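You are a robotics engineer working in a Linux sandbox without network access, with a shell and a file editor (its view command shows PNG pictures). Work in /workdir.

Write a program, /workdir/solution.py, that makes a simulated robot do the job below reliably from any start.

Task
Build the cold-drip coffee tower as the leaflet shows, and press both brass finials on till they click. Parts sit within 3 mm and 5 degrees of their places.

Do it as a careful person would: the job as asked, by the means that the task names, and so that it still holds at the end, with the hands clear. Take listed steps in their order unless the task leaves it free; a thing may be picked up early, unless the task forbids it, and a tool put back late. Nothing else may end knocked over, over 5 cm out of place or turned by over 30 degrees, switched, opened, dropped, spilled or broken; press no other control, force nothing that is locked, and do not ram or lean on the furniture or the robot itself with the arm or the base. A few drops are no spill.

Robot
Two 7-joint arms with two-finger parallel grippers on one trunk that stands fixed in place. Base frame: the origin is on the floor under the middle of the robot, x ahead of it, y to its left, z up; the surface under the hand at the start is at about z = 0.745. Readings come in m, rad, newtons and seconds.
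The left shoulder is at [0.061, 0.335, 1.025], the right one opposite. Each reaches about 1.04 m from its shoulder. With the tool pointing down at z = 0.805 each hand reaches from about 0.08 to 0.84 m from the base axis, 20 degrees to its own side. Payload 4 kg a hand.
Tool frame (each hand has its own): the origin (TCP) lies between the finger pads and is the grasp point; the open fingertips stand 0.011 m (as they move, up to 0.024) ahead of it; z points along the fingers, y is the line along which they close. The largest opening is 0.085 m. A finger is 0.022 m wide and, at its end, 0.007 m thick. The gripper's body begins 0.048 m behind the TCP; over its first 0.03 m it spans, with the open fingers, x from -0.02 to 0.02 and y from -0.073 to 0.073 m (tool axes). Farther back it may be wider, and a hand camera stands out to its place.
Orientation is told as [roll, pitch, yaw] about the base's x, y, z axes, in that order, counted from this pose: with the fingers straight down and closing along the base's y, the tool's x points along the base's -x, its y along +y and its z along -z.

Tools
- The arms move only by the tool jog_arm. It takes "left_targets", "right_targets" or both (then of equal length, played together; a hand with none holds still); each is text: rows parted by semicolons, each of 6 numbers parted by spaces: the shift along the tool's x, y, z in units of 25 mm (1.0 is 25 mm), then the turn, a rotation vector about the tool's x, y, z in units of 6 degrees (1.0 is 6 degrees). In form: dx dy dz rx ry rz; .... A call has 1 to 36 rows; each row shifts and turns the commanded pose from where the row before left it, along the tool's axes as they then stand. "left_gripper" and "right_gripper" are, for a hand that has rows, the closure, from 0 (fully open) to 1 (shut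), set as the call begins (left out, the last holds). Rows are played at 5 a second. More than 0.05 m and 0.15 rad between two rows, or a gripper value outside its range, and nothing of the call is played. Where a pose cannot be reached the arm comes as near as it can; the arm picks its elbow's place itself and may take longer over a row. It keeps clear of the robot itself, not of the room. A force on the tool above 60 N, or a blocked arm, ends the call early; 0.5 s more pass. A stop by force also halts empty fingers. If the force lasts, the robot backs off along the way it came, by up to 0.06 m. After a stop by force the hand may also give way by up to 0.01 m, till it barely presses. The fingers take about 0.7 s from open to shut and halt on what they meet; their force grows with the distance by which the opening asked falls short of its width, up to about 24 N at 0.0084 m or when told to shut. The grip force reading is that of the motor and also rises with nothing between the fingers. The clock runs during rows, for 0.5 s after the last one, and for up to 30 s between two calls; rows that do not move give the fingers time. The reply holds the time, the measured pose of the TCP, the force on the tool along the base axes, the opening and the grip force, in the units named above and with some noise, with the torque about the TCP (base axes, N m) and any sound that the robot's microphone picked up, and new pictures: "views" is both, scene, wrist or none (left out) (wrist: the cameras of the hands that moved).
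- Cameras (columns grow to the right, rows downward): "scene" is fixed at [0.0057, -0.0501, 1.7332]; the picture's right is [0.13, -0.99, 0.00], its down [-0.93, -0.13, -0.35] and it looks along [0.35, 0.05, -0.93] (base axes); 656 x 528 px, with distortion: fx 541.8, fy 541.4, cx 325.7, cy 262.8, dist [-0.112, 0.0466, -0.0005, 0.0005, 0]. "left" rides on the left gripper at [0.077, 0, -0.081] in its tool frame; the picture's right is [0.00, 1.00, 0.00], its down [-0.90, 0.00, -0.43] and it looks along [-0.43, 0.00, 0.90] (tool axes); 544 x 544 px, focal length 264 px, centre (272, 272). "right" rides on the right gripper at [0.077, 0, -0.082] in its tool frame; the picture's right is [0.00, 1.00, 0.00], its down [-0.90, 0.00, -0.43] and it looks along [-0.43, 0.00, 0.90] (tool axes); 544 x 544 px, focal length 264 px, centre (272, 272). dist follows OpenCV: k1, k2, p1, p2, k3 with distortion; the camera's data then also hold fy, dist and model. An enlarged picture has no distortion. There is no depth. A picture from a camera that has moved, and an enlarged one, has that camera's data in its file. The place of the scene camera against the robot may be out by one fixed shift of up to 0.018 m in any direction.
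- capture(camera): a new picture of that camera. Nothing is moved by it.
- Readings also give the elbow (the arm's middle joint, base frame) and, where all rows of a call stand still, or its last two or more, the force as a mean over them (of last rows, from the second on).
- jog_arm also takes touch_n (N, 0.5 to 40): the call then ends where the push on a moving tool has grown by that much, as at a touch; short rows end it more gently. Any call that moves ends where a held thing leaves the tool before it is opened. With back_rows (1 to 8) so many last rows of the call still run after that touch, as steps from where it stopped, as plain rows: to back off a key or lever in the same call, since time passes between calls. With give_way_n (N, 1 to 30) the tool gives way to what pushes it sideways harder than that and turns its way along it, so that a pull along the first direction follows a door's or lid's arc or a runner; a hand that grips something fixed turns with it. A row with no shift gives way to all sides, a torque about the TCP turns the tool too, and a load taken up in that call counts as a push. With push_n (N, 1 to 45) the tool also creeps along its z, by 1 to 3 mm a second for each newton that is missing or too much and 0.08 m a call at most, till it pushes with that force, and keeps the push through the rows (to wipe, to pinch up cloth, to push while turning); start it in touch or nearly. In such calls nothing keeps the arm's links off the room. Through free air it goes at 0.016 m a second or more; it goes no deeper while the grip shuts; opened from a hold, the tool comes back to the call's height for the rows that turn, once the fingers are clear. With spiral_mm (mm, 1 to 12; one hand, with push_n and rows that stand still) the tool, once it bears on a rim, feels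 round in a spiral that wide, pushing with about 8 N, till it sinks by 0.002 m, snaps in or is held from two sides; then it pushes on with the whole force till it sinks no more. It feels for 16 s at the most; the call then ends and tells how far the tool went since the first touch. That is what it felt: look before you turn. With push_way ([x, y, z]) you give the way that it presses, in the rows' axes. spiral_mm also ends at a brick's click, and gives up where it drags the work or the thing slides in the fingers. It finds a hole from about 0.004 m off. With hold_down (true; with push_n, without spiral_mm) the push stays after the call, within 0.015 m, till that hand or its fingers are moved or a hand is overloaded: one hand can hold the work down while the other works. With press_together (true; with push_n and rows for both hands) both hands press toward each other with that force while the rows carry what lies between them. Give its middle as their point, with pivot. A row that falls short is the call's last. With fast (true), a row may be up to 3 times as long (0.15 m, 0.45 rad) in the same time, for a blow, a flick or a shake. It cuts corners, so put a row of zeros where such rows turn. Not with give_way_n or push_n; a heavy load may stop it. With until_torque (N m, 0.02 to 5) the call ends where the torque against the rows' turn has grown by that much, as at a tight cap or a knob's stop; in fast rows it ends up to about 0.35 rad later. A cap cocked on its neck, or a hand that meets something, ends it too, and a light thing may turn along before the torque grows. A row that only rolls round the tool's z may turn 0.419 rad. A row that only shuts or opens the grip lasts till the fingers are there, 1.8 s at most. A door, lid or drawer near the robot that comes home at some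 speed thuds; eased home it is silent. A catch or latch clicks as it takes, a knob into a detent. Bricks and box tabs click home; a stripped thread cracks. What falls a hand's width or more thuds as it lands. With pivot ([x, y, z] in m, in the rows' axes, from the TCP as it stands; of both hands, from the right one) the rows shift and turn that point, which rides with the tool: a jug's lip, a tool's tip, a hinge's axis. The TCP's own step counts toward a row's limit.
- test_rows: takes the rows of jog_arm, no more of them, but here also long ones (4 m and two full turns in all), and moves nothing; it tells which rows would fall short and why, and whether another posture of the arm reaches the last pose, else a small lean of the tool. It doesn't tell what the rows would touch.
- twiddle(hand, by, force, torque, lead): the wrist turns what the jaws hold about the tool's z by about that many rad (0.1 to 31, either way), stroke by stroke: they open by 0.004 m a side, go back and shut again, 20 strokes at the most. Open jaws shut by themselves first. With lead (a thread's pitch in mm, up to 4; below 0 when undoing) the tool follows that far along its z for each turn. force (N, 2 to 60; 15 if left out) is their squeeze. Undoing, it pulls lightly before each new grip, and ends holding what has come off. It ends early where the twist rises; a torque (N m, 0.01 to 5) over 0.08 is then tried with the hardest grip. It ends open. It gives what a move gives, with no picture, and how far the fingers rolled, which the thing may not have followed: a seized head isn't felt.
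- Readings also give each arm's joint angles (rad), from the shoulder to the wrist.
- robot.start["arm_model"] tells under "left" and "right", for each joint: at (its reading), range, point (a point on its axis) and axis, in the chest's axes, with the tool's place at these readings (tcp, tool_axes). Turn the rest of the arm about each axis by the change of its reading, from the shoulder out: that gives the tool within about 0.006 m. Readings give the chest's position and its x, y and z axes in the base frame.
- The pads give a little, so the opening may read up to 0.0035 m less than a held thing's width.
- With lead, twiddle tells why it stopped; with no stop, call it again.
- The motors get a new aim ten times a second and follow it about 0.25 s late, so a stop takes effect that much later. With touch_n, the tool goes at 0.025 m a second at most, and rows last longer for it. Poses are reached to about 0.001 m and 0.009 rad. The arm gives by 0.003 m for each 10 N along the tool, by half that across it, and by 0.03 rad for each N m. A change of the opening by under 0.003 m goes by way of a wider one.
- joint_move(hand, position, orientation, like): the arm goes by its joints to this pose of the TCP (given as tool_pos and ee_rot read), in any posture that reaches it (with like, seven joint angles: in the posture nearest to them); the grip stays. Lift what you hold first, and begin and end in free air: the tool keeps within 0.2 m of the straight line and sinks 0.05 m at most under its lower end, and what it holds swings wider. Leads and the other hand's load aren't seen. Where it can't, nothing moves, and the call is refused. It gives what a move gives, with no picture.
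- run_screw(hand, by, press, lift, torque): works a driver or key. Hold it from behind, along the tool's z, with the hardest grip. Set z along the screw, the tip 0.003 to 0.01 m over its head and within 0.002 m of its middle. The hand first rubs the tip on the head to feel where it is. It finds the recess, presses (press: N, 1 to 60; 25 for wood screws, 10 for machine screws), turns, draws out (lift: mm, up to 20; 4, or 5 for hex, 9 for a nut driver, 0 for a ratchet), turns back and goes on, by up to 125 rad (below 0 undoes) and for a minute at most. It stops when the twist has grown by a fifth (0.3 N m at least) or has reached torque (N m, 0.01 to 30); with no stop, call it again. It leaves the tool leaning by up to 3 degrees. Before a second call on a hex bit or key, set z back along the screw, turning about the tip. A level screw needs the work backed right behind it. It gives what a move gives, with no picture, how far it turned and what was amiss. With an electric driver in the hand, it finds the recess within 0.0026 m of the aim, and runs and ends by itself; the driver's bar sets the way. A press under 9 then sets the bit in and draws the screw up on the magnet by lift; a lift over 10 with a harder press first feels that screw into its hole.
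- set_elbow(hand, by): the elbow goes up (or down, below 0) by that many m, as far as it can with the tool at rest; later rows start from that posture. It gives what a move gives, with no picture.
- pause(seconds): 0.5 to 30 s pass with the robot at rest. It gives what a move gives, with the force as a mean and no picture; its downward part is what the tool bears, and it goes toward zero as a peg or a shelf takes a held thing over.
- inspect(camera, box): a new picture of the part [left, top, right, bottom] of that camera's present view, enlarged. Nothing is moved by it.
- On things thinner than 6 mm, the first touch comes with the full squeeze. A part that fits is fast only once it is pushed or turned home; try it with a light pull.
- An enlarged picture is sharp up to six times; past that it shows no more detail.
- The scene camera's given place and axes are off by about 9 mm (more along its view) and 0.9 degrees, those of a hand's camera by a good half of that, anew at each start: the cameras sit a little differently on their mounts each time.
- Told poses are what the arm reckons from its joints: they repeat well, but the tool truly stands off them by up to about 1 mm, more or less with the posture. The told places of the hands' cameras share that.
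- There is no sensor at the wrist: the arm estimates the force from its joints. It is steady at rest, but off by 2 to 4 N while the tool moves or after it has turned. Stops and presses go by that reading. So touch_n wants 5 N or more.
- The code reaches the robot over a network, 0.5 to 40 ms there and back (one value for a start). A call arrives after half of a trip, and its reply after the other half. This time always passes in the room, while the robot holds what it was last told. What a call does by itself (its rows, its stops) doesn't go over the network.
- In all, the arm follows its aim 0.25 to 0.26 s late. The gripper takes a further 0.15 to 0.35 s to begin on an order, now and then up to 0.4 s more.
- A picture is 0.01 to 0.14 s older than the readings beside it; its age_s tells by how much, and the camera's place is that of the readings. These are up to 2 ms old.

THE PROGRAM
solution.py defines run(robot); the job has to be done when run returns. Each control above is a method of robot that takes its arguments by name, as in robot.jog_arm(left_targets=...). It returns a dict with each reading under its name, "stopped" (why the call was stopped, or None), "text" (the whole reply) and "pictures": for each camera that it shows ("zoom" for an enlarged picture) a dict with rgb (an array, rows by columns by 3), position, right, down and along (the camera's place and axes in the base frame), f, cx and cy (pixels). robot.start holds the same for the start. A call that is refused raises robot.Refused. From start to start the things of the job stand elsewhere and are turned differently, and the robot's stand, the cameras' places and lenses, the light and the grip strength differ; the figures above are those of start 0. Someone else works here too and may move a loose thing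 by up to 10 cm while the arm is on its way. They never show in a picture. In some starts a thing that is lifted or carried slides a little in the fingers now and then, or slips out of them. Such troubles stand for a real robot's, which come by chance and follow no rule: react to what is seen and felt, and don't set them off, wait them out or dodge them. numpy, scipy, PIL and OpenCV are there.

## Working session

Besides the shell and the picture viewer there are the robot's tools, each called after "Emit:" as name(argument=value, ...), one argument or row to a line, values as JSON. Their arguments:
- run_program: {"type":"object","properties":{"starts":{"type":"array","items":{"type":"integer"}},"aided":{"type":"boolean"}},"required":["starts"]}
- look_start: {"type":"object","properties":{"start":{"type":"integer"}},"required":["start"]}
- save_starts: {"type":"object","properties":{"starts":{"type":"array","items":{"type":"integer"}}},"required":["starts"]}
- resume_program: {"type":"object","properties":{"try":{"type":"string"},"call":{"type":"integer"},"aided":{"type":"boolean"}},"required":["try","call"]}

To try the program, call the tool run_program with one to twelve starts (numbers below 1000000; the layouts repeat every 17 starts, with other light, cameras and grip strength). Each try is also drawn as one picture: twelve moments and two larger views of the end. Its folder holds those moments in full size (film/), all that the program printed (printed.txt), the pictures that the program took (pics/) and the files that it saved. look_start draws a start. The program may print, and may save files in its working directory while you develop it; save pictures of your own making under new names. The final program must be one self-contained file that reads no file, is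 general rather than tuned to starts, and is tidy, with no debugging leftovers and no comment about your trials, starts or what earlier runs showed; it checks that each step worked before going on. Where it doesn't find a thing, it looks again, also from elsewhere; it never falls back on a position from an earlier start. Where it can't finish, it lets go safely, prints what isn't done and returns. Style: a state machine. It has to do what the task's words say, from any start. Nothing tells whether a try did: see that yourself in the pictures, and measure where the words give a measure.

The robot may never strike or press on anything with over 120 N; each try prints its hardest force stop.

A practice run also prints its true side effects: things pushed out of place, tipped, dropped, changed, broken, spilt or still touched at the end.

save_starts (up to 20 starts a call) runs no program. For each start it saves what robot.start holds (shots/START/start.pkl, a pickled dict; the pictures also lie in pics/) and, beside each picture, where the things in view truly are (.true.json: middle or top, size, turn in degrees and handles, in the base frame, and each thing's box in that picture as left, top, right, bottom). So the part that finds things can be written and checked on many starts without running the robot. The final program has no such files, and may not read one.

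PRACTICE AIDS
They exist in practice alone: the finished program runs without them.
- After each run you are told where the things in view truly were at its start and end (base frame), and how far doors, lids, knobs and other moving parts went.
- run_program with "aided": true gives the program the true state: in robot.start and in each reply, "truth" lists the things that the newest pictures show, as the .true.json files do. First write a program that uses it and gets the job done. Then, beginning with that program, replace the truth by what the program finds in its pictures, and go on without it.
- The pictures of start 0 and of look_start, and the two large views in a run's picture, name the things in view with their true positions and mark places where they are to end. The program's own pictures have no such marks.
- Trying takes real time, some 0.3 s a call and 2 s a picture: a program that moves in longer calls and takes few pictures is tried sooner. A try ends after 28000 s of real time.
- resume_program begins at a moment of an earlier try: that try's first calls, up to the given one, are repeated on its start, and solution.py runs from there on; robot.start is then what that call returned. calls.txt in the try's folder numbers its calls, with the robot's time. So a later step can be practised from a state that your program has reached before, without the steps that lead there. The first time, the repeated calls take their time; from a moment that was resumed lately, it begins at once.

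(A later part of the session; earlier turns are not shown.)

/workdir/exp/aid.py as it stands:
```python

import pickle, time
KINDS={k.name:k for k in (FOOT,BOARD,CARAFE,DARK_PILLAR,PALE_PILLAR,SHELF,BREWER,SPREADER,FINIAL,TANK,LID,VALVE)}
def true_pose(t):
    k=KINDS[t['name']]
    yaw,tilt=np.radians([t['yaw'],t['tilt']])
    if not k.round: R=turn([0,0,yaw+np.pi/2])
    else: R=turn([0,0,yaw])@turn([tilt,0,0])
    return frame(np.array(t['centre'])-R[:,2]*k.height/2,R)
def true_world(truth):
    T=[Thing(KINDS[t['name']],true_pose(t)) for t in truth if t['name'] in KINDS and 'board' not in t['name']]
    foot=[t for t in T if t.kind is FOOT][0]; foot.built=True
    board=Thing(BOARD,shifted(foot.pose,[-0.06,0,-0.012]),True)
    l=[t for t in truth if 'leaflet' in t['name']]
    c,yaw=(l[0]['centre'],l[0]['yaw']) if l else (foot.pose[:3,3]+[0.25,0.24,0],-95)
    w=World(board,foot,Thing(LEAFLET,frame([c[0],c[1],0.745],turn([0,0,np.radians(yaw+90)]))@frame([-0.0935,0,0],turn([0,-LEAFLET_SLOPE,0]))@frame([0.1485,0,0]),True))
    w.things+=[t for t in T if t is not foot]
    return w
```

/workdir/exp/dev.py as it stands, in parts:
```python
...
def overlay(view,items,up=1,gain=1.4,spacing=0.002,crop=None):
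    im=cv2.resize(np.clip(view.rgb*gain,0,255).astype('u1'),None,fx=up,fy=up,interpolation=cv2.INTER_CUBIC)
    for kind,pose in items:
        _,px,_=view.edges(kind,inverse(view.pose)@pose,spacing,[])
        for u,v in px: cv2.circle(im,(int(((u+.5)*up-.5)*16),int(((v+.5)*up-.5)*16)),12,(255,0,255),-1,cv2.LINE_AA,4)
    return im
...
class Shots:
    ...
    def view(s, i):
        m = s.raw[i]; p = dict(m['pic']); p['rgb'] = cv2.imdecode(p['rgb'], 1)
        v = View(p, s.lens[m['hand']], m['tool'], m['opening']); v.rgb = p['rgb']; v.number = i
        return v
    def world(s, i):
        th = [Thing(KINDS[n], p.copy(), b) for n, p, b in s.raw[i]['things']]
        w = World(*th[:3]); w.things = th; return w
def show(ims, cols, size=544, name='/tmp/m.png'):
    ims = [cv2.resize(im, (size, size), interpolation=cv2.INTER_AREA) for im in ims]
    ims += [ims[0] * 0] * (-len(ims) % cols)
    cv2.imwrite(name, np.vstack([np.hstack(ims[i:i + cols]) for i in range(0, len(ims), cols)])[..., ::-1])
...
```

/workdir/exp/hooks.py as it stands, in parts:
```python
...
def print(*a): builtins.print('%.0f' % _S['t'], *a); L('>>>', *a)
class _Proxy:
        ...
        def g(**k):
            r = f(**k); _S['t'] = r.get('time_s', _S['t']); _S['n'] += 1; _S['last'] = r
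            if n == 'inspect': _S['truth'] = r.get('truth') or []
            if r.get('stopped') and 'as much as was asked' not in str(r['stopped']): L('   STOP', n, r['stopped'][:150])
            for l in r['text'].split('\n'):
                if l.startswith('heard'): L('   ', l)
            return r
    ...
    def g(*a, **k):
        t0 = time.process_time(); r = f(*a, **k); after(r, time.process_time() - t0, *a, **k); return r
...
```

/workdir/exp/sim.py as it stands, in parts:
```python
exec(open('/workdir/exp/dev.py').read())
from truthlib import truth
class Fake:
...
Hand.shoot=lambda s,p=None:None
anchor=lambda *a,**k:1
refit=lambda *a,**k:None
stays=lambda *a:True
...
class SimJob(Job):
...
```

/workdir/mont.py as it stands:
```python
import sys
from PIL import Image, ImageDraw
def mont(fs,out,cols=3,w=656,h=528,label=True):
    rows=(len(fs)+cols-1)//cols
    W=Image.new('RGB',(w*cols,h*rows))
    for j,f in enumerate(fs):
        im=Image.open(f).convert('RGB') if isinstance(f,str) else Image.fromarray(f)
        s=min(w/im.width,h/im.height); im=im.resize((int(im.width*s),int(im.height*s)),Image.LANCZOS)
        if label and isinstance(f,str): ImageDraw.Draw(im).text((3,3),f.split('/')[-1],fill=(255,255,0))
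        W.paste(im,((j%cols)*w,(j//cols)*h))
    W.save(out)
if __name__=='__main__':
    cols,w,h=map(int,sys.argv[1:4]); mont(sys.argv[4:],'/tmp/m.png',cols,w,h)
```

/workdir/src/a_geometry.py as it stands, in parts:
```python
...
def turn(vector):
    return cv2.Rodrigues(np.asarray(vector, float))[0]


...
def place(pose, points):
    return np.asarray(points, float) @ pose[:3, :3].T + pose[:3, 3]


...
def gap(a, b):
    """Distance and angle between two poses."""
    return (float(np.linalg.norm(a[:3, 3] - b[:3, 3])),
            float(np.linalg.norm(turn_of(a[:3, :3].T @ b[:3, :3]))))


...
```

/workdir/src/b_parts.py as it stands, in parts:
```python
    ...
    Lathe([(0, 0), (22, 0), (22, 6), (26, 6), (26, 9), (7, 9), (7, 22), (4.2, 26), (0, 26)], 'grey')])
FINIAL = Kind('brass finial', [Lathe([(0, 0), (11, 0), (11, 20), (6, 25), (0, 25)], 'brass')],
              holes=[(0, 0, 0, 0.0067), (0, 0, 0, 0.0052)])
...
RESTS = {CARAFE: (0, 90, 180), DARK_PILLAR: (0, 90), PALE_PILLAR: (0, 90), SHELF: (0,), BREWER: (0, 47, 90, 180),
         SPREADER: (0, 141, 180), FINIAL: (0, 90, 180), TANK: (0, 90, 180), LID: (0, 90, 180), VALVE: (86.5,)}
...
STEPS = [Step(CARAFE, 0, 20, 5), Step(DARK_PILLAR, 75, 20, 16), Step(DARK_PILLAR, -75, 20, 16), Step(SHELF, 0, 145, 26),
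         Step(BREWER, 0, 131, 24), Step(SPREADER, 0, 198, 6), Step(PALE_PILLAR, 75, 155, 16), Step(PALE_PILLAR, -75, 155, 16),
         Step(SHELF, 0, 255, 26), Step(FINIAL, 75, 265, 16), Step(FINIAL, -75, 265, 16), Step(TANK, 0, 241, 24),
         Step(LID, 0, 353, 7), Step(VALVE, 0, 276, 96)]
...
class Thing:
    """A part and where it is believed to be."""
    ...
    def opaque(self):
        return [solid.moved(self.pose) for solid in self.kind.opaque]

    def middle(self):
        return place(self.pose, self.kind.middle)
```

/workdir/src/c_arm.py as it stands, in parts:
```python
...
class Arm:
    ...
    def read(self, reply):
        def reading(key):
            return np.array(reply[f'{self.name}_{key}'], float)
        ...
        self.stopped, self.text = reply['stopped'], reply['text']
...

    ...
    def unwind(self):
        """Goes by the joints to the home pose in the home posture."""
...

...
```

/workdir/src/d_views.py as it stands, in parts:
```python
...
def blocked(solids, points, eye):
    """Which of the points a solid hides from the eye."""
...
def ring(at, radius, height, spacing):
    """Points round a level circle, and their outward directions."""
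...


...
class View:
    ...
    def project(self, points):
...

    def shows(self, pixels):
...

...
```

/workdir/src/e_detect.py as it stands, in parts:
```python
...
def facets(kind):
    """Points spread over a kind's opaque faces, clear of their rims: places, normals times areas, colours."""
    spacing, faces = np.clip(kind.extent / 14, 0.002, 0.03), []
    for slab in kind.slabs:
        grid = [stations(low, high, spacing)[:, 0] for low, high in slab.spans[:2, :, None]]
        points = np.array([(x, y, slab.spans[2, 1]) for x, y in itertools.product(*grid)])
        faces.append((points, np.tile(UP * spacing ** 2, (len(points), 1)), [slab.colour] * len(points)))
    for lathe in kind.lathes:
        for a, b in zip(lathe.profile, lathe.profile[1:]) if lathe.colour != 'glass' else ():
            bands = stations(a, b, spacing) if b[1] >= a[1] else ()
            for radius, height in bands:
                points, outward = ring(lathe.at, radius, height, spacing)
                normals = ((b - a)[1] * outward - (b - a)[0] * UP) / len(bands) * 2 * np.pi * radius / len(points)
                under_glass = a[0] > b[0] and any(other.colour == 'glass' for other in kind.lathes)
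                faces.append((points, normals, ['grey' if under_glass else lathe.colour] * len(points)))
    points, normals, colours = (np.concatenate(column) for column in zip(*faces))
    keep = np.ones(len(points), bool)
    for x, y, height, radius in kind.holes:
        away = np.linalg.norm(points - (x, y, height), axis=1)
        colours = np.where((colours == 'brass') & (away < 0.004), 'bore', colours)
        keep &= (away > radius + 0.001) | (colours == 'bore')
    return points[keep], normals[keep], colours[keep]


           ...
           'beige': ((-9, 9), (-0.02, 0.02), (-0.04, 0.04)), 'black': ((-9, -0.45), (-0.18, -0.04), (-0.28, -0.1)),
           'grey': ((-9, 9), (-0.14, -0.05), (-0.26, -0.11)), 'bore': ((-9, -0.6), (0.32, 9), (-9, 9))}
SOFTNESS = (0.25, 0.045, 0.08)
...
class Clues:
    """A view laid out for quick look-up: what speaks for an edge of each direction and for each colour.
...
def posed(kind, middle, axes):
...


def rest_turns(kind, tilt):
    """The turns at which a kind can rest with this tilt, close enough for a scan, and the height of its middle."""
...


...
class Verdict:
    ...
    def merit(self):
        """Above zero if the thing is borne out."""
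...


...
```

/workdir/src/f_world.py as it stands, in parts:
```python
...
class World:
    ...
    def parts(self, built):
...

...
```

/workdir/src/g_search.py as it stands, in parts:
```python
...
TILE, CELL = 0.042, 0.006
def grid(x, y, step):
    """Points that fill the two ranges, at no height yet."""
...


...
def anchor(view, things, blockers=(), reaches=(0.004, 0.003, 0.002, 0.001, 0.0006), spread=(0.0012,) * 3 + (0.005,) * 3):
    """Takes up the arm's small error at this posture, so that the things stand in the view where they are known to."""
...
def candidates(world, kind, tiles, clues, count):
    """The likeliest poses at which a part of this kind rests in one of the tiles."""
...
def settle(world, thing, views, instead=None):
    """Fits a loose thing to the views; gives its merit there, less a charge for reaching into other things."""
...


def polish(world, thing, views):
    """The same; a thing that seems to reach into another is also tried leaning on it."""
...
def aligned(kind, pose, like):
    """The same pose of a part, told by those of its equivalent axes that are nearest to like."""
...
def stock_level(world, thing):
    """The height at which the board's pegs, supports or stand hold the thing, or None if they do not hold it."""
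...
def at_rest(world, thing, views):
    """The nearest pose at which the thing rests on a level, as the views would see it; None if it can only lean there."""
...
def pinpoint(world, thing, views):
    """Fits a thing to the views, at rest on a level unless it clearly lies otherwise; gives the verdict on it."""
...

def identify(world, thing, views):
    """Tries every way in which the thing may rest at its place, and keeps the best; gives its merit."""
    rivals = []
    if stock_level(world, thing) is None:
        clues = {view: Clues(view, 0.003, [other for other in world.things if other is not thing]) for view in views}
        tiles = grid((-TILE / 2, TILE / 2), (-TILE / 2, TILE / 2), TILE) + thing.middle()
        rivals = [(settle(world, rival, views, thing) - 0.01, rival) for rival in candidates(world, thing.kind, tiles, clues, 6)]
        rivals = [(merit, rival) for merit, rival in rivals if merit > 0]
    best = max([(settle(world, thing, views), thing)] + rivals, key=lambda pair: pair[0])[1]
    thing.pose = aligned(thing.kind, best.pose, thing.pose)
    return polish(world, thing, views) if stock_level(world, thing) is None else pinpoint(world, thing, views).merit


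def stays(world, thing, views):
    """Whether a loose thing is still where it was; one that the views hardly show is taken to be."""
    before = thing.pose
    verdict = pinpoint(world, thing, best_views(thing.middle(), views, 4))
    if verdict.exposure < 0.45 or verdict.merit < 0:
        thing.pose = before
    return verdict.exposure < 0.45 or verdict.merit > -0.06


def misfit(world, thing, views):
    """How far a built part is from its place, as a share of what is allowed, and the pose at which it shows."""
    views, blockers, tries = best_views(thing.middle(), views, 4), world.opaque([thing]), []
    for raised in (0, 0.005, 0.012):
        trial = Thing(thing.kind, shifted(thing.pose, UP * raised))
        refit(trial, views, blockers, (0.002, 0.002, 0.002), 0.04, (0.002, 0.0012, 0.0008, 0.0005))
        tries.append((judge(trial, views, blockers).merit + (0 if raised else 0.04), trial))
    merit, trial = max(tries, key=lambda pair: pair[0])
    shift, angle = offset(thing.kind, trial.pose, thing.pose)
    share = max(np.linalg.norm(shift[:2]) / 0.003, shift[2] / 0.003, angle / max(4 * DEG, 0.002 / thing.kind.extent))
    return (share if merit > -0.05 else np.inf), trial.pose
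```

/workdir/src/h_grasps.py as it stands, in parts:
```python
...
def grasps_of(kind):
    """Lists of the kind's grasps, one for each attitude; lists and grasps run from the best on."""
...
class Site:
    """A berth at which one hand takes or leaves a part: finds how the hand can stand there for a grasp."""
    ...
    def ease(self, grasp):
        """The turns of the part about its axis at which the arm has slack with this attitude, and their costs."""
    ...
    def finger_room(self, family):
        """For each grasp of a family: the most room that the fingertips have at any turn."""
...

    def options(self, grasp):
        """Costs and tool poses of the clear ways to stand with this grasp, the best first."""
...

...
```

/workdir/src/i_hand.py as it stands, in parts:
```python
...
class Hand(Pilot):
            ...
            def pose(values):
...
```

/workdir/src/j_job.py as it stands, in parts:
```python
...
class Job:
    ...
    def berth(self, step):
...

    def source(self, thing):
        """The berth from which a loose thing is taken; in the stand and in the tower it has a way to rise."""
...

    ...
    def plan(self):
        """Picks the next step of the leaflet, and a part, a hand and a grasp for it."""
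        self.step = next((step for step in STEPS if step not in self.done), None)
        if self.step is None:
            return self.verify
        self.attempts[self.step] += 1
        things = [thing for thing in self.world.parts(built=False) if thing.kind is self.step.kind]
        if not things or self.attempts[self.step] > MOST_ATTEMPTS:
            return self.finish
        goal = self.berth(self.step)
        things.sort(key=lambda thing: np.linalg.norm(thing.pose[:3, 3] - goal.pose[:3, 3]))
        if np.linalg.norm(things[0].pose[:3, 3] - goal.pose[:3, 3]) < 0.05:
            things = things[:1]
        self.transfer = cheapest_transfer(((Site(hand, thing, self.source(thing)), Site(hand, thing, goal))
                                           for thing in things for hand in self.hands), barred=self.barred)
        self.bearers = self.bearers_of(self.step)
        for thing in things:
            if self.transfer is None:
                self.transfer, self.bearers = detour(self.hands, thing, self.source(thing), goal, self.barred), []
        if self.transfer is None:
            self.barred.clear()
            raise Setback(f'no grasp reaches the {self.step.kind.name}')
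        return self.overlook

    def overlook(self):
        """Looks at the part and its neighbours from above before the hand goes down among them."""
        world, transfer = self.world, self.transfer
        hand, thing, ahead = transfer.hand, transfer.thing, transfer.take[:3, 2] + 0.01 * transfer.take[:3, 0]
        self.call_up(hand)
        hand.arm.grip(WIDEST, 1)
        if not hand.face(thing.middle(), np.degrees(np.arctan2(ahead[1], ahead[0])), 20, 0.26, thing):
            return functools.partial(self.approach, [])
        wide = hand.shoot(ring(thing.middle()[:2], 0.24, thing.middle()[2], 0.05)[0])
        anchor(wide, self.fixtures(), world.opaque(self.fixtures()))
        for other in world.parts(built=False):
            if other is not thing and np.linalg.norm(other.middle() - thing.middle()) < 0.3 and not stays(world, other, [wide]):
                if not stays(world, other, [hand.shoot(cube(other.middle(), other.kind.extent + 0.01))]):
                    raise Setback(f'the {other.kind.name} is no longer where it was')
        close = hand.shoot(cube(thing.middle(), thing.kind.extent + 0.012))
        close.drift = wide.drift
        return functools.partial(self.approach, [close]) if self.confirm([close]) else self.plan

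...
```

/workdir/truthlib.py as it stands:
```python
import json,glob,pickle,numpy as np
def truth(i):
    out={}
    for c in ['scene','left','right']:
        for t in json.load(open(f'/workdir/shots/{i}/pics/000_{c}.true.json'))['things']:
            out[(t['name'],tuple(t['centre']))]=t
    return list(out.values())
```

```bash
cd /workdir && cat > /tmp/a.py <<'E'
exec(open('exp/dev.py').read())
ims=[]
for run,lim in (('016_start47',9),('016_start48',4),('016_start33',3),('015_start21',4),('014',4)):
  S=Shots(run); n=0
  for i,m in enumerate(S.raw):
    if m['target'] is None or m['things'][m['target']][0]!='brass finial': continue
    if m['state']=='approach' or (m['state']=='overlook' and S.raw[i-1]['state']=='overlook'):
        v=S.view(i); p=m['things'][m['target']][1]; c=place(p,FINIAL.middle)
        tr=min([t for t in m['truth'] if t['name']=='brass finial'],key=lambda t:np.linalg.norm(t['centre']-c))
        if run=='016_start47' and n>=2 and tr['tilt']>90 and i<170: continue
        px=v.project(c).astype(int); h=int(0.028*v.f/np.linalg.norm(v.pose[:3,3]-c))
        im=np.pad(v.rgb,((h,h),(h,h),(0,0)))[px[1]:px[1]+2*h,px[0]:px[0]+2*h]
        im=cv2.resize(np.clip(im*1.3,0,255).astype('u1'),(250,250),interpolation=cv2.INTER_CUBIC)
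        cv2.putText(im,'%s %d t%d'%(run[-2:],i,tr['tilt']),(3,16),0,0.55,(255,0,0),2); ims.append(im); n+=1
        if n>=lim: break
show(ims,6,250)
E
python3 /tmp/a.py; cat /tmp/sim.txt
```

```text
The tower is built and both finials clicked.
layout 0 robot 697 s calls 352 cpu 147 parts 14
     escape right in overlook from [0.4  0.07 0.9 ] -30/45
        onward [ 0.12  0.14 -0.04  0.12] q [ 0.3 -0.2 -0.2  2.  -2.4 -1.   1.9]
The tower is built and both finials clicked.
layout 1 robot 676 s calls 349 cpu 176 parts 14
     finial l (15.0, True) 11.0 -7/14>-75/15  t26
The tower is built and both finials clicked.
layout 2 robot 724 s calls 374 cpu 145 parts 14
     finial r (90.0, False) 12.8 -91/9>90/90  t5
The tower is built and both finials clicked.
layout 3 robot 741 s calls 377 cpu 161 parts 14
     escape right in overlook from [0.4  0.07 0.9 ] -30/45
        onward [ 0.12  0.14 -0.04  0.12] q [ 0.3 -0.2 -0.2  2.  -2.4 -1.   1.9]
     lid r (22.5, False) 8.1 141/22>90/22  t5
The tower is built and both finials clicked.
layout 5 robot 749 s calls 389 cpu 194 parts 14
     pillar r (45.0, True) 3.2 105/45>-30/45  t15
     finial r (22.5, True) 7.7 -92/22>105/22  t13
     lid r (60.0, False) 8.5 166/45>90/59  t4
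The tower is built and both finials clicked.
layout 6 robot 735 s calls 386 cpu 170 parts 14
     lid r (15.0, False) 7.3 111/14>75/14  t7
     rod r (45.0, False) 7.0 135/45>75/45  t13
The tower is built and both finials clicked.
layout 7 robot 744 s calls 377 cpu 224 parts 14
     pillar r (45.0, True) 3.3 105/45>-30/45  t9
     escape right in overlook from [0.4  0.02 0.9 ] -30/45
        onward [ 0.12  0.12 -0.03  0.12] q [-0.2 -0.2 -0.6  2.  -2.6 -0.9  2. ]
The tower is built and both finials clicked.
layout 8 robot 704 s calls 359 cpu 187 parts 14
     rod r (45.0, False) 7.0 135/45>75/45  t8
   SHORT right
   SHORT right
The tower is built and both finials clicked.
layout 9 robot 689 s calls 348 cpu 161 parts 14
     finial r (75.0, True) 11.4 -177/14>90/75  t4
     tank r (82.5, True) 7.5 157/7>59/82  t2
     escape right in carry from [ 0.71 -0.45  0.82] 157/7
        onward [0.12 0.13 0.02 0.12] q [-0.4  1.2  0.8 -0.8 -1.4  2.5 -0.9]
     rod r (45.0, False) 7.0 135/45>75/45  t9
The tower is built and both finials clicked.
layout 10 robot 685 s calls 359 cpu 156 parts 14
     tank r (60.0, False) 8.8 -101/31>0/59  t14
The tower is built and both finials clicked.
layout 11 robot 676 s calls 343 cpu 146 parts 14
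     finial r (67.5, True) 10.3 -3/21>75/67  t4
     rod r (45.0, False) 7.3 -75/45>59/45  t8
The tower is built and both finials clicked.
layout 12 robot 696 s calls 364 cpu 130 parts 14
The tower is built and both finials clicked.
layout 15 robot 722 s calls 359 cpu 177 parts 14
     finial r (22.5, False) 8.9 112/22>75/22  t29
     rod r (45.0, False) 7.3 -75/45>59/45  t7Traceback (most recent call last):
  File "/tmp/a.py", line 9, in <module>
    tr=min([t for t in m['truth'] if t['name']=='brass finial'],key=lambda t:np.linalg.norm(t['centre']-c))
ValueError: min() iterable argument is empty
```

View /tmp/m.png

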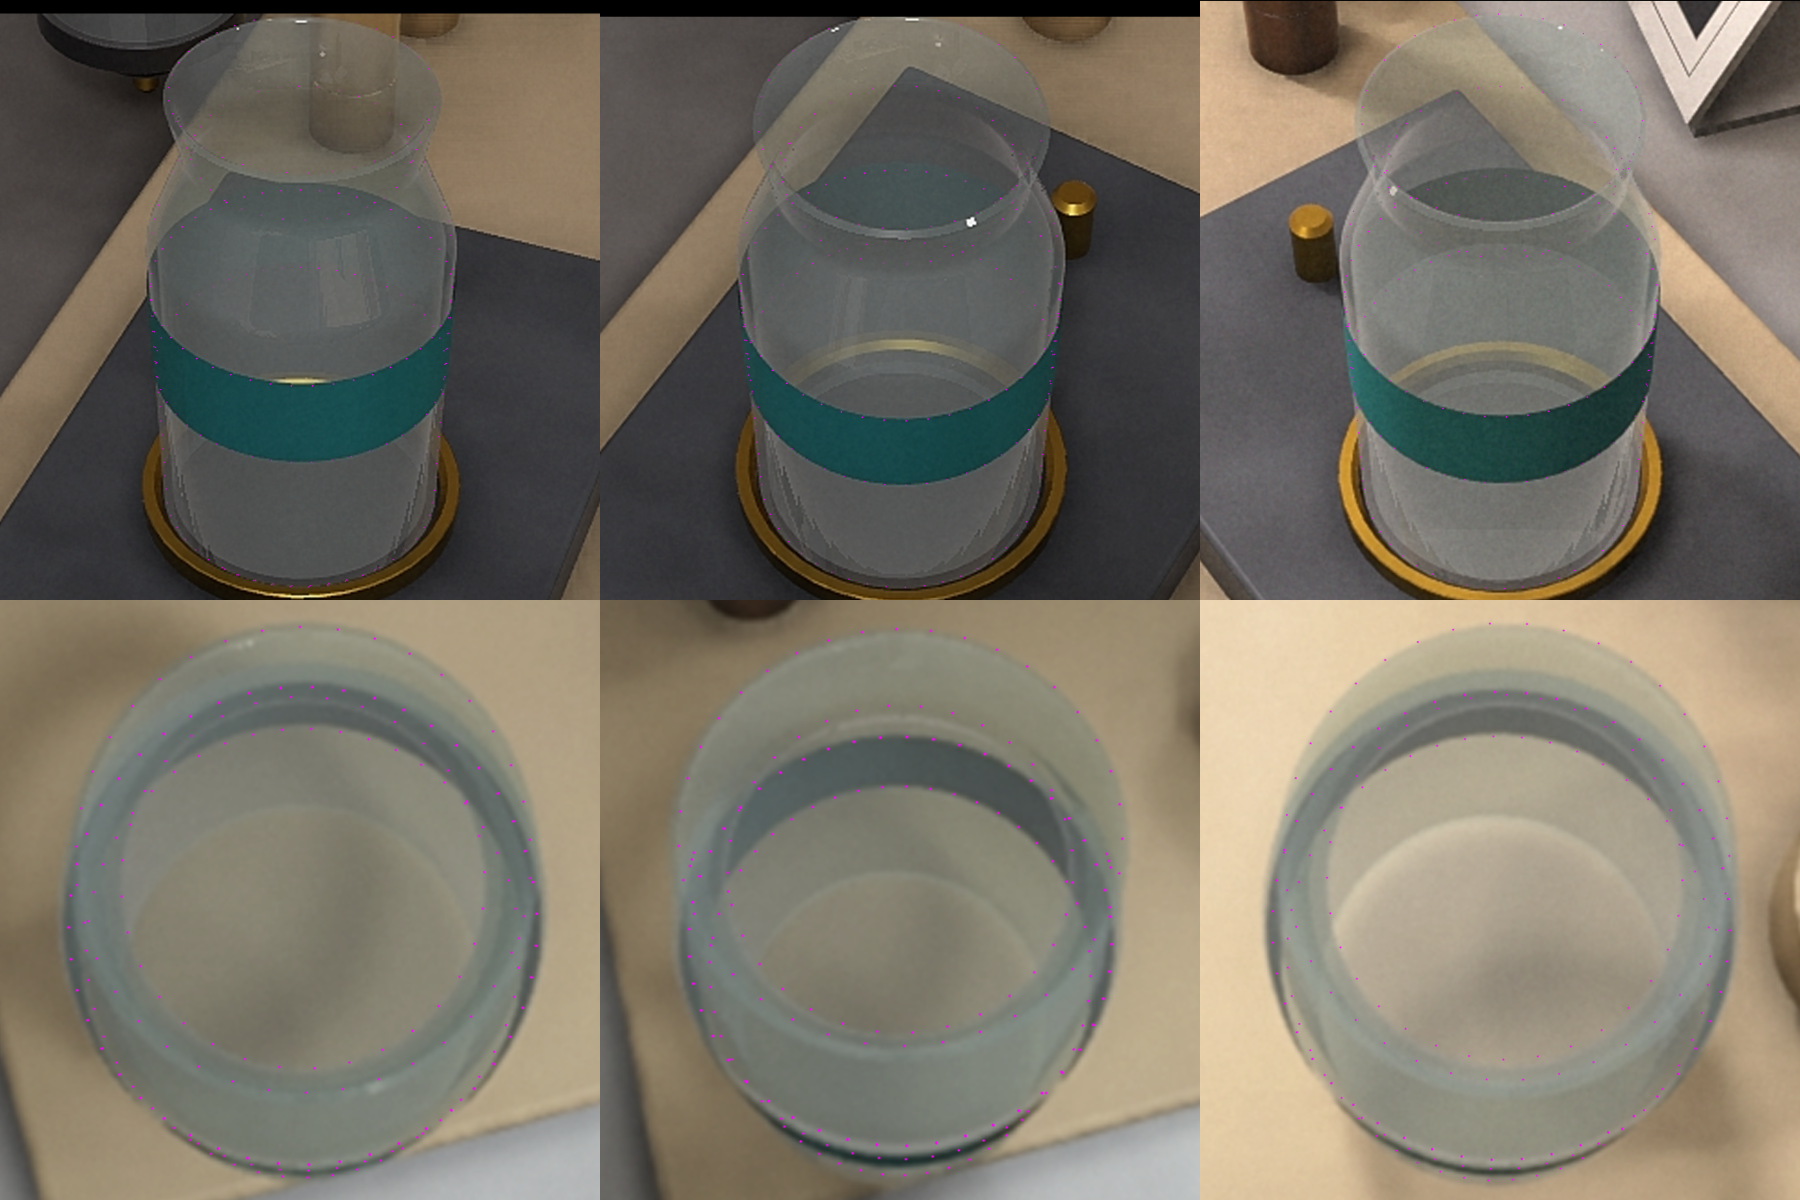

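```bash
cd /workdir && sed -i "s/key=lambda t:np.linalg.norm(t\['centre'\]-c))/key=lambda t:np.linalg.norm(t['centre']-c),default={'tilt':-1})/" /tmp/a.py && rm /tmp/m.png && python3 /tmp/a.py
```

```text
(no output)
```

View /tmp/m.png

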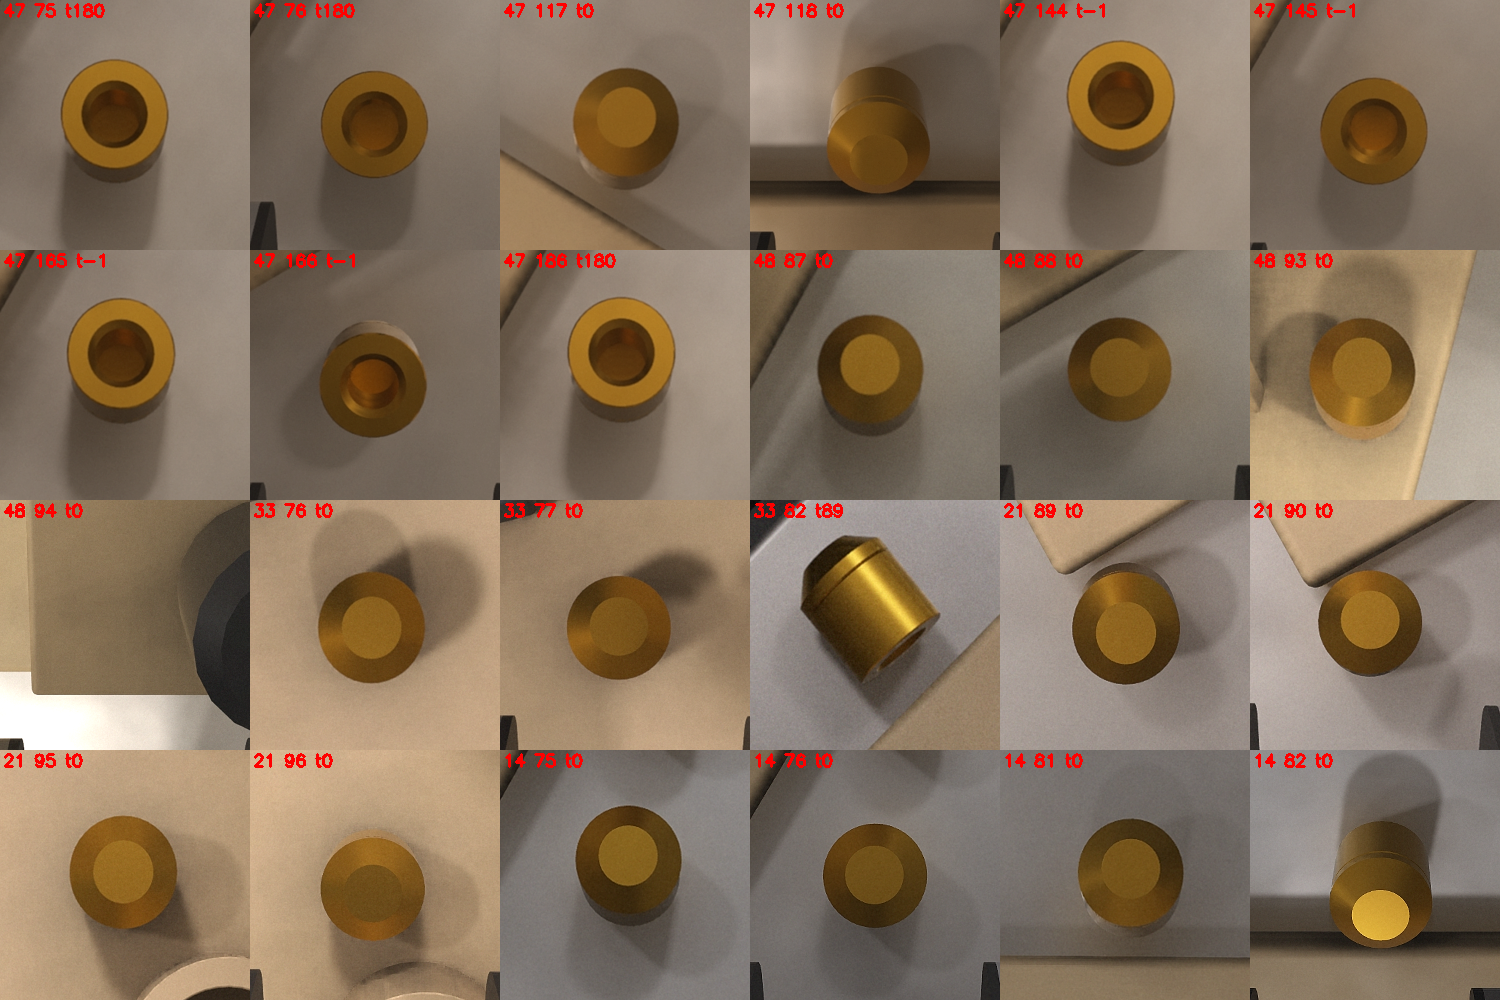

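```bash
cd /workdir && cat >> exp/sim.py <<'E'
def restaged(run, i, layout):
    """a sim job in the world of a saved shot"""
    global JOB
    S=Shots(run); rb=Fake(layout); JOB=j=SimJob(rb); j.world=S.world(i); j.now='x'
    for h in j.hands: h.world=j.world; h.arm.unwind()
    for st in STEPS:
        t=[t for t in j.world.parts(True) if t.kind is st.kind and np.linalg.norm(t.pose[:3,3]-j.berth(st).pose[:3,3])<0.003]
        if t: j.done[st]=t[0]
    return j,S
E
cat > /tmp/a.py <<'E'
__name__='x'
exec(open('exp/sim.py').read().replace("refit=lambda","_r=lambda").replace("anchor=lambda","_a=lambda"))
j,S=restaged('016_start33',83,16)
t=[t for t in j.world.parts(False) if t.kind is FINIAL][0]
print(t.middle(),t.pose[:3,2],[ (x['centre'],x['tilt']) for x in S.raw[82]['truth'] if 'finial' in x['name']])
print('at rest',at_rest(j.world,t,[S.view(82)]))
goal=j.berth(STEPS[10])
for h in j.hands:
    src=Site(h,t,j.source(t)); g=Site(h,t,goal); out=[]
    for fam in grasps_of(FINIAL):
        a=fam[0].attitude
        e=len(src.ease(fam[0])[0]); 
        if e: out.append((a,e,round(src.finger_room(fam).max()*1000,1),sum(bool(src.options(x)) for x in fam),sum(bool(g.options(x)) for x in fam) if len(g.ease(fam[0])[0]) else -1))
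    print(h.arm.name,sorted(out))
print(gap(np.eye(4),np.eye(4)), [(x['name'],x['centre']) for x in S.raw[82]['truth']])
v=S.view(81); show([overlay(v,[(x.kind,x.pose) for x in j.world.things]),overlay(S.view(82),[(x.kind,x.pose) for x in j.world.things])],2,700)
E
python3 /tmp/a.py
```

```text
[ 0.21 -0.21  0.76] [0.1  0.99 0.1 ] [([0.213, -0.208, 0.756], 89), ([0.445, 0.1, 1.035], 0)]
at rest [[ 0.07 -0.99  0.1   0.21]
 [-0.01  0.1   1.   -0.22]
 [-1.   -0.07  0.    0.76]
 [ 0.    0.    0.    1.  ]]
left [((22.5, True), 1, np.float64(-4.0), 0, 16), ((30.0, False), 1, np.float64(-3.5), 0, 14), ((37.5, False), 2, np.float64(-2.8), 0, 13), ((45.0, False), 3, np.float64(-0.7), 0, 12), ((45.0, True), 3, np.float64(-0.7), 0, 12), ((52.5, False), 2, np.float64(-1.1), 0, 14), ((52.5, True), 3, np.float64(-1.1), 0, 14), ((60.0, False), 2, np.float64(-0.6), 0, 16), ((60.0, True), 2, np.float64(-0.6), 0, 16), ((67.5, False), 3, np.float64(-0.2), 0, 17), ((67.5, True), 1, np.float64(-0.2), 0, 17), ((75.0, False), 3, np.float64(-0.5), 0, 17), ((75.0, True), 1, np.float64(-0.5), 0, 13), ((82.5, False), 3, np.float64(0.5), 0, 0), ((90.0, False), 2, np.float64(-1.1), 0, 0), ((97.5, False), 1, np.float64(-1.4), 0, 0), ((105.0, False), 2, np.float64(-1.1), 0, 0)]
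right [((15.0, True), 3, np.float64(-1.2), 0, 17), ((22.5, True), 3, np.float64(-1.1), 0, 16), ((30.0, True), 3, np.float64(-0.9), 0, 14), ((37.5, True), 3, np.float64(-0.7), 0, 13), ((45.0, True), 3, np.float64(-0.7), 0, 12), ((52.5, True), 3, np.float64(-1.1), 0, 14), ((60.0, True), 3, np.float64(-0.6), 0, 16), ((67.5, True), 2, np.float64(-0.2), 0, 17), ((75.0, False), 1, np.float64(-0.5), 0, 17), ((75.0, True), 1, np.float64(-0.5), 0, 17)]
(0.0, 0.0) [('carafe', [0.446, 0.025, 0.827]), ('long dark pillar', [0.445, -0.05, 0.853]), ('short pale pillar', [0.445, -0.049, 0.975]), ('tower shelf', [0.445, 0.025, 0.907]), ('long dark pillar', [0.445, 0.1, 0.852]), ('short pale pillar', [0.445, 0.1, 0.975]), ('tower shelf', [0.445, 0.025, 1.017]), ('short brew cylinder', [0.445, 0.025, 0.925]), ('drip spreader', [0.445, 0.024, 0.968]), ('tall water tank', [0.38, -0.453, 0.775]), ('tank lid', [0.306, -0.344, 0.761]), ('drip valve rod', [0.285, -0.265, 0.816]), ('brass finial', [0.213, -0.208, 0.756]), ('brass finial', [0.445, 0.1, 1.035]), ('beige parts board', [0.385, 0.025, 0.8]), ('slate foot', [0.445, 0.025, 0.775])]
```

View /tmp/m.png

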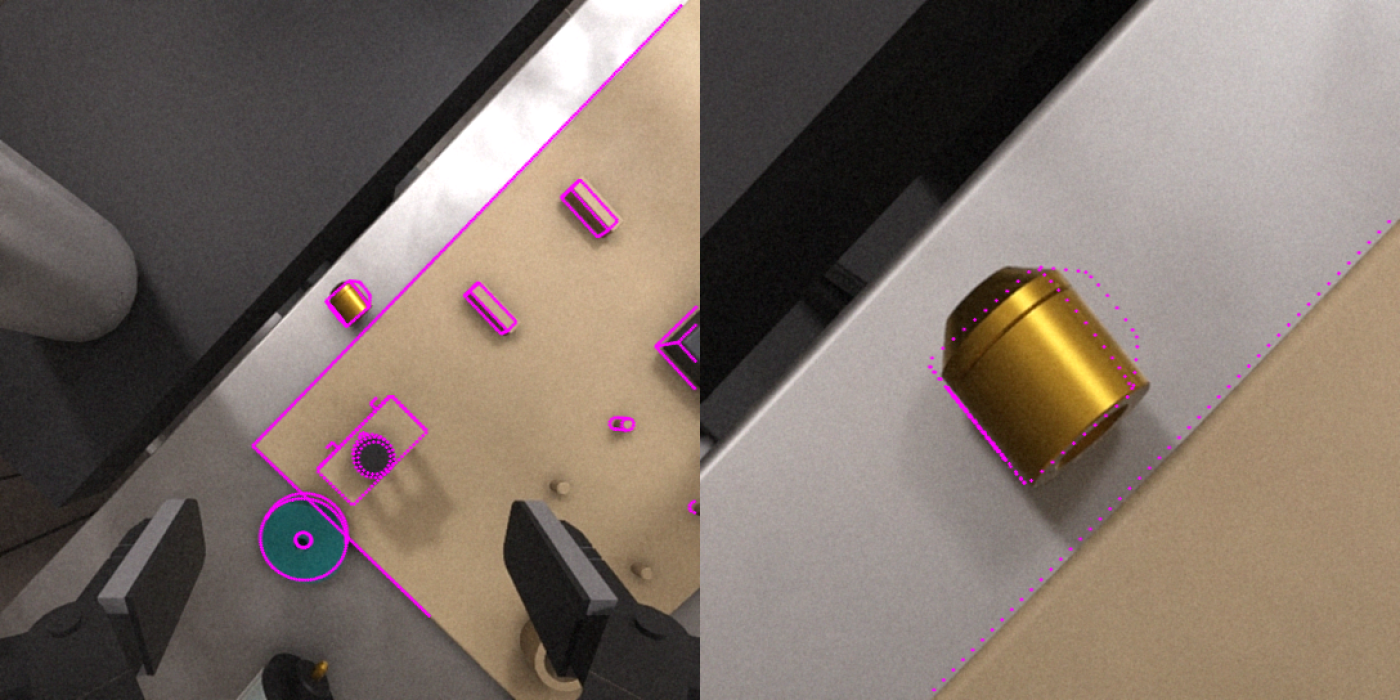

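```bash
cd /workdir && python3 - <<'E'
def sub(f,a,b):
    s=open(f).read(); assert s.count(a)==1,(f,a,s.count(a)); open(f,'w').write(s.replace(a,b))
f='src/e_detect.py'
sub(f,"""        away = np.linalg.norm(points - (x, y, height), axis=1)
        colours = np.where((colours == 'brass') & (away < 0.004), 'bore', colours)
        keep &= (away > radius + 0.001) | (colours == 'bore')
""","""        keep &= np.linalg.norm(points - (x, y, height), axis=1) > radius + 0.001
""")
sub(f,"""(-0.26, -0.11)), 'bore': ((-9, -0.6), (0.32, 9), (-9, 9))}""","""(-0.26, -0.11))}""")
s=open('src/g_search.py').read()
a=s.index("def identify"); b=s.index("def stays")
s=s[:a]+'''def socket_shows(world, finial, views):
    """Whether a standing finial turns its socket up: flat brass is evenly lit, the cone and the socket are not."""
    inner, outer = (np.vstack([ring(finial.middle()[:2], radius, finial.middle()[2] + 0.012, 0.001)[0] for radius in radii])
                    for radii in ((0.002, 0.0045), (0.0082, 0.009)))
    unevenness = np.full(2, 1e-3)
    for view in views:
        if view.shows(view.project(outer)).all() and not blocked(world.opaque([finial]), outer, view.pose[:3, 3]).any():
            unevenness += [view.image[(*np.rint(view.project(points)).astype(int).T[::-1], 0)].std() for points in (inner, outer)]
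    return unevenness[0] > unevenness[1] if unevenness.sum() > 0.01 else finial.pose[2, 2] < 0


def identify(world, thing, views):
    """Tries every way in which the thing may rest at its place, and keeps the best; gives its merit."""
    kind = thing.kind
    if stock_level(world, thing) is not None and pinpoint(world, thing, views).merit > 0.15:
        return pinpoint(world, thing, views).merit
    clues = {view: Clues(view, 0.003, [other for other in world.things if other is not thing]) for view in views}
    tiles = grid((-TILE / 2, TILE / 2), (-TILE / 2, TILE / 2), TILE) + thing.middle()

    def contest(rivals):
        entries = [(merit - 0.01, rival) for rival in rivals for merit in [settle(world, rival, views, thing)] if merit > 0]
        best = max([(settle(world, thing, views), thing), *entries], key=lambda entry: entry[0])[1]
        thing.pose = aligned(kind, best.pose, thing.pose)
    contest(candidates(world, kind, tiles, clues, 6))
    if kind is FINIAL:
        contest(Thing(kind, posed(kind, thing.middle(), axes)) for tilt in RESTS[kind] for axes in rest_turns(kind, tilt)[0])
        if abs(thing.pose[2, 2]) > 0.95:
            thing.pose = posed(kind, thing.middle(), turn((np.pi * socket_shows(world, thing, views), 0, 0)))
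    return polish(world, thing, views)


'''+s[b:]
open('src/g_search.py','w').write(s)
E
cat > exp/idents.py <<'E'
exec(open('/workdir/exp/dev.py').read())
only=sys.argv[1]
for run in sys.argv[2:]:
  S=Shots(run)
  for i,m in enumerate(S.raw):
    if m['target'] is None or only not in m['things'][m['target']][0]: continue
    if m['state']=='overlook' and S.raw[i-1]['state']=='overlook' and S.raw[i+1]['state']!='overlook':
        W=S.world(i); t=W.things[m['target']]; v=S.view(i); w=S.view(i-1); anchor(w,[W.foot,W.board]+W.parts(True)); v.drift=w.drift
        t0=time.time(); a=identify(W,t,[v]); pinpoint(W,t,[v])
        tr=min([x for x in m['truth'] if x['name']==t.kind.name],key=lambda x:np.linalg.norm(x['centre']-t.middle()),default={'tilt':-1,'centre':[0,0,0]})
        ex=''
        if t.kind is FINIAL:
            inner, outer = (np.vstack([ring(t.middle()[:2], radius, t.middle()[2] + 0.012, 0.001)[0] for radius in radii]) for radii in ((0.002, 0.0045), (0.0082, 0.009)))
            ex=np.array([v.image[(*np.rint(v.project(points)).astype(int).T[::-1], 0)].std() for points in (inner, outer)])
        print(run[-2:],i,t.kind.name[-6:],'%.2f'%a,t.pose[:3,2],tr['tilt'],((t.middle()-tr['centre'])*1000).round(1),ex,'%.1fs'%(time.time()-t0))
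E
python3 exp/idents.py finial 016_start47 016_start33 016_start48 015_start21 014
```

```text
47 75 finial 0.54 [-0.  0. -1.] 180 [0.2 0.6 0.5] [0.08 0.04] 2.3s
47 96 finial 0.54 [-0.  0. -1.] 180 [0.7 0.8 0.5] [0.08 0.04] 2.5s
47 117 finial 0.55 [-0.  0.  1.] 0 [0.8 0.9 0.5] [0.01 0.15] 2.0s
47 123 finial 0.54 [-0.  0. -1.] 180 [0.8 0.6 0.5] [0.08 0.04] 2.1s
47 144 finial 0.55 [-0.  0. -1.] -1 [ 566.3 -142.6  757.5] [0.08 0.04] 2.0s
47 165 finial 0.54 [-0.  0. -1.] -1 [ 564.8 -141.   757.5] [0.08 0.04] 1.7s
47 186 finial 0.54 [-0.  0. -1.] 180 [1.  0.5 0.5] [0.09 0.04] 2.0s
47 207 finial 0.53 [ 0.  0. -1.] 180 [0.5 0.4 0.5] [0.08 0.04] 2.0s
33 76 finial 0.56 [-0. -0.  1.] 0 [-0.5 -1.3  0.8] [0.02 0.1 ] 1.6s
33 82 finial 0.49 [-1.    0.09  0.  ] 89 [-0.4 -1.  -0.2] [0.32 0.41] 2.0s
48 87 finial 0.54 [-0. -0.  1.] 0 [ 1.1 -0.2  0.3] [0.01 0.16] 1.6s
48 93 finial 0.51 [ 0. -0.  1.] 0 [-0.6 -0.6  0.3] [0.02 0.17] 1.8s
21 89 finial 0.55 [-0. -0.  1.] 0 [ 0.7 -1.7  0.4] [0.02 0.19] 2.7s
21 95 finial 0.56 [-0.  0.  1.] 0 [ 0.9 -0.1  0.4] [0.02 0.09] 2.1s
14 75 finial 0.57 [-0. -0.  1.] 0 [2.  2.2 0.7] [0.01 0.11] 2.0s
14 81 finial 0.51 [-0. -0.  1.] 0 [2.4 1.9 0.7] [0.01 0.14] 2.2s
```

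```bash
cd /workdir && python3 - <<'E'
def sub(f,a,b):
    s=open(f).read(); assert s.count(a)==1,(f,a,s.count(a)); open(f,'w').write(s.replace(a,b))
f='src/g_search.py'
sub(f,"unevenness[0] > unevenness[1] if","unevenness[0] > 0.8 * unevenness[1] if")
sub(f,"share = max(np.linalg.norm(shift[:2]) / 0.003,","share = max(np.linalg.norm(shift[:2]) / 0.004,")
E
cat exp/slides.py; for d in runs/009* runs/010*; do echo $d; grep -c "left the tool" $d/*.txt | tr '\n' ' '; echo; done; python3 exp/slides.py 2>&1 | tail -30 | cut -c1-250
```

```text
exec(open('/workdir/exp/dev.py').read())
KS=[CARAFE,DARK_PILLAR,DARK_PILLAR,SHELF,BREWER,SPREADER,PALE_PILLAR,PALE_PILLAR,SHELF,FINIAL,FINIAL,TANK,LID,VALVE]
ims=[]
for run,steps in (('010_start24',(1,7)),('010_start6',(3,5,6,8))):
    d=load(f'runs/{run}/data.pkl')
    for n in steps:
        for lab in ('held','hover'):
            m=[m for m in d['meta'] if m['step']==n and m['label']==lab][0]
            ims.append(overlay(m['view'],[(KS[n],m['tool']@m['hold'])],1,1.6,0.004)[70:400,107:437])
mont(ims,'/tmp/m.png',4,400,400)
runs/009_start7
runs/009_start7/calls.txt:0 runs/009_start7/printed.txt:0 
runs/010_start14
runs/010_start14/calls.txt:0 runs/010_start14/printed.txt:0 
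runs/010_start24
runs/010_start24/calls.txt:0 runs/010_start24/printed.txt:0 
runs/010_start41
runs/010_start41/calls.txt:0 runs/010_start41/printed.txt:1 
runs/010_start6
runs/010_start6/calls.txt:0 runs/010_start6/printed.txt:0 
```

```bash
cd /workdir && ls && wc -l src/*.py exp/hooks.py && cat build.sh && ./build.sh exp/hooks.py && python3 -c "import solution" && ls runs
```

```text
build.sh
exp
mont.py
pics
runs
shots
solution.py
src
start0
truthlib.py
   160 src/a_geometry.py
   152 src/b_parts.py
   181 src/c_arm.py
   217 src/d_views.py
   245 src/e_detect.py
   186 src/f_world.py
   250 src/g_search.py
   204 src/h_grasps.py
   104 src/i_hand.py
   400 src/j_job.py
    84 exp/hooks.py
  2183 total
#!/bin/bash
# usage: build.sh [extra files]  -> solution.py
cat src/*.py "$@" > solution.py
002_start12
003_start7
003_start9
004_start7
005_start0
005_start16
006_start13
006_start16
007_start4
008_start13
008_start16
009_start7
010_start14
010_start24
010_start41
010_start6
011_start10
011_start11
011_start17
011_start35
011_start5
011_start53
011_start71
011_start89
011_start9
012_start17
013_start17
013_start35
013_start5
013_start53
013_start71
014_start17
015_start21
015_start30
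015_start31
016_start33
016_start47
016_start48
```

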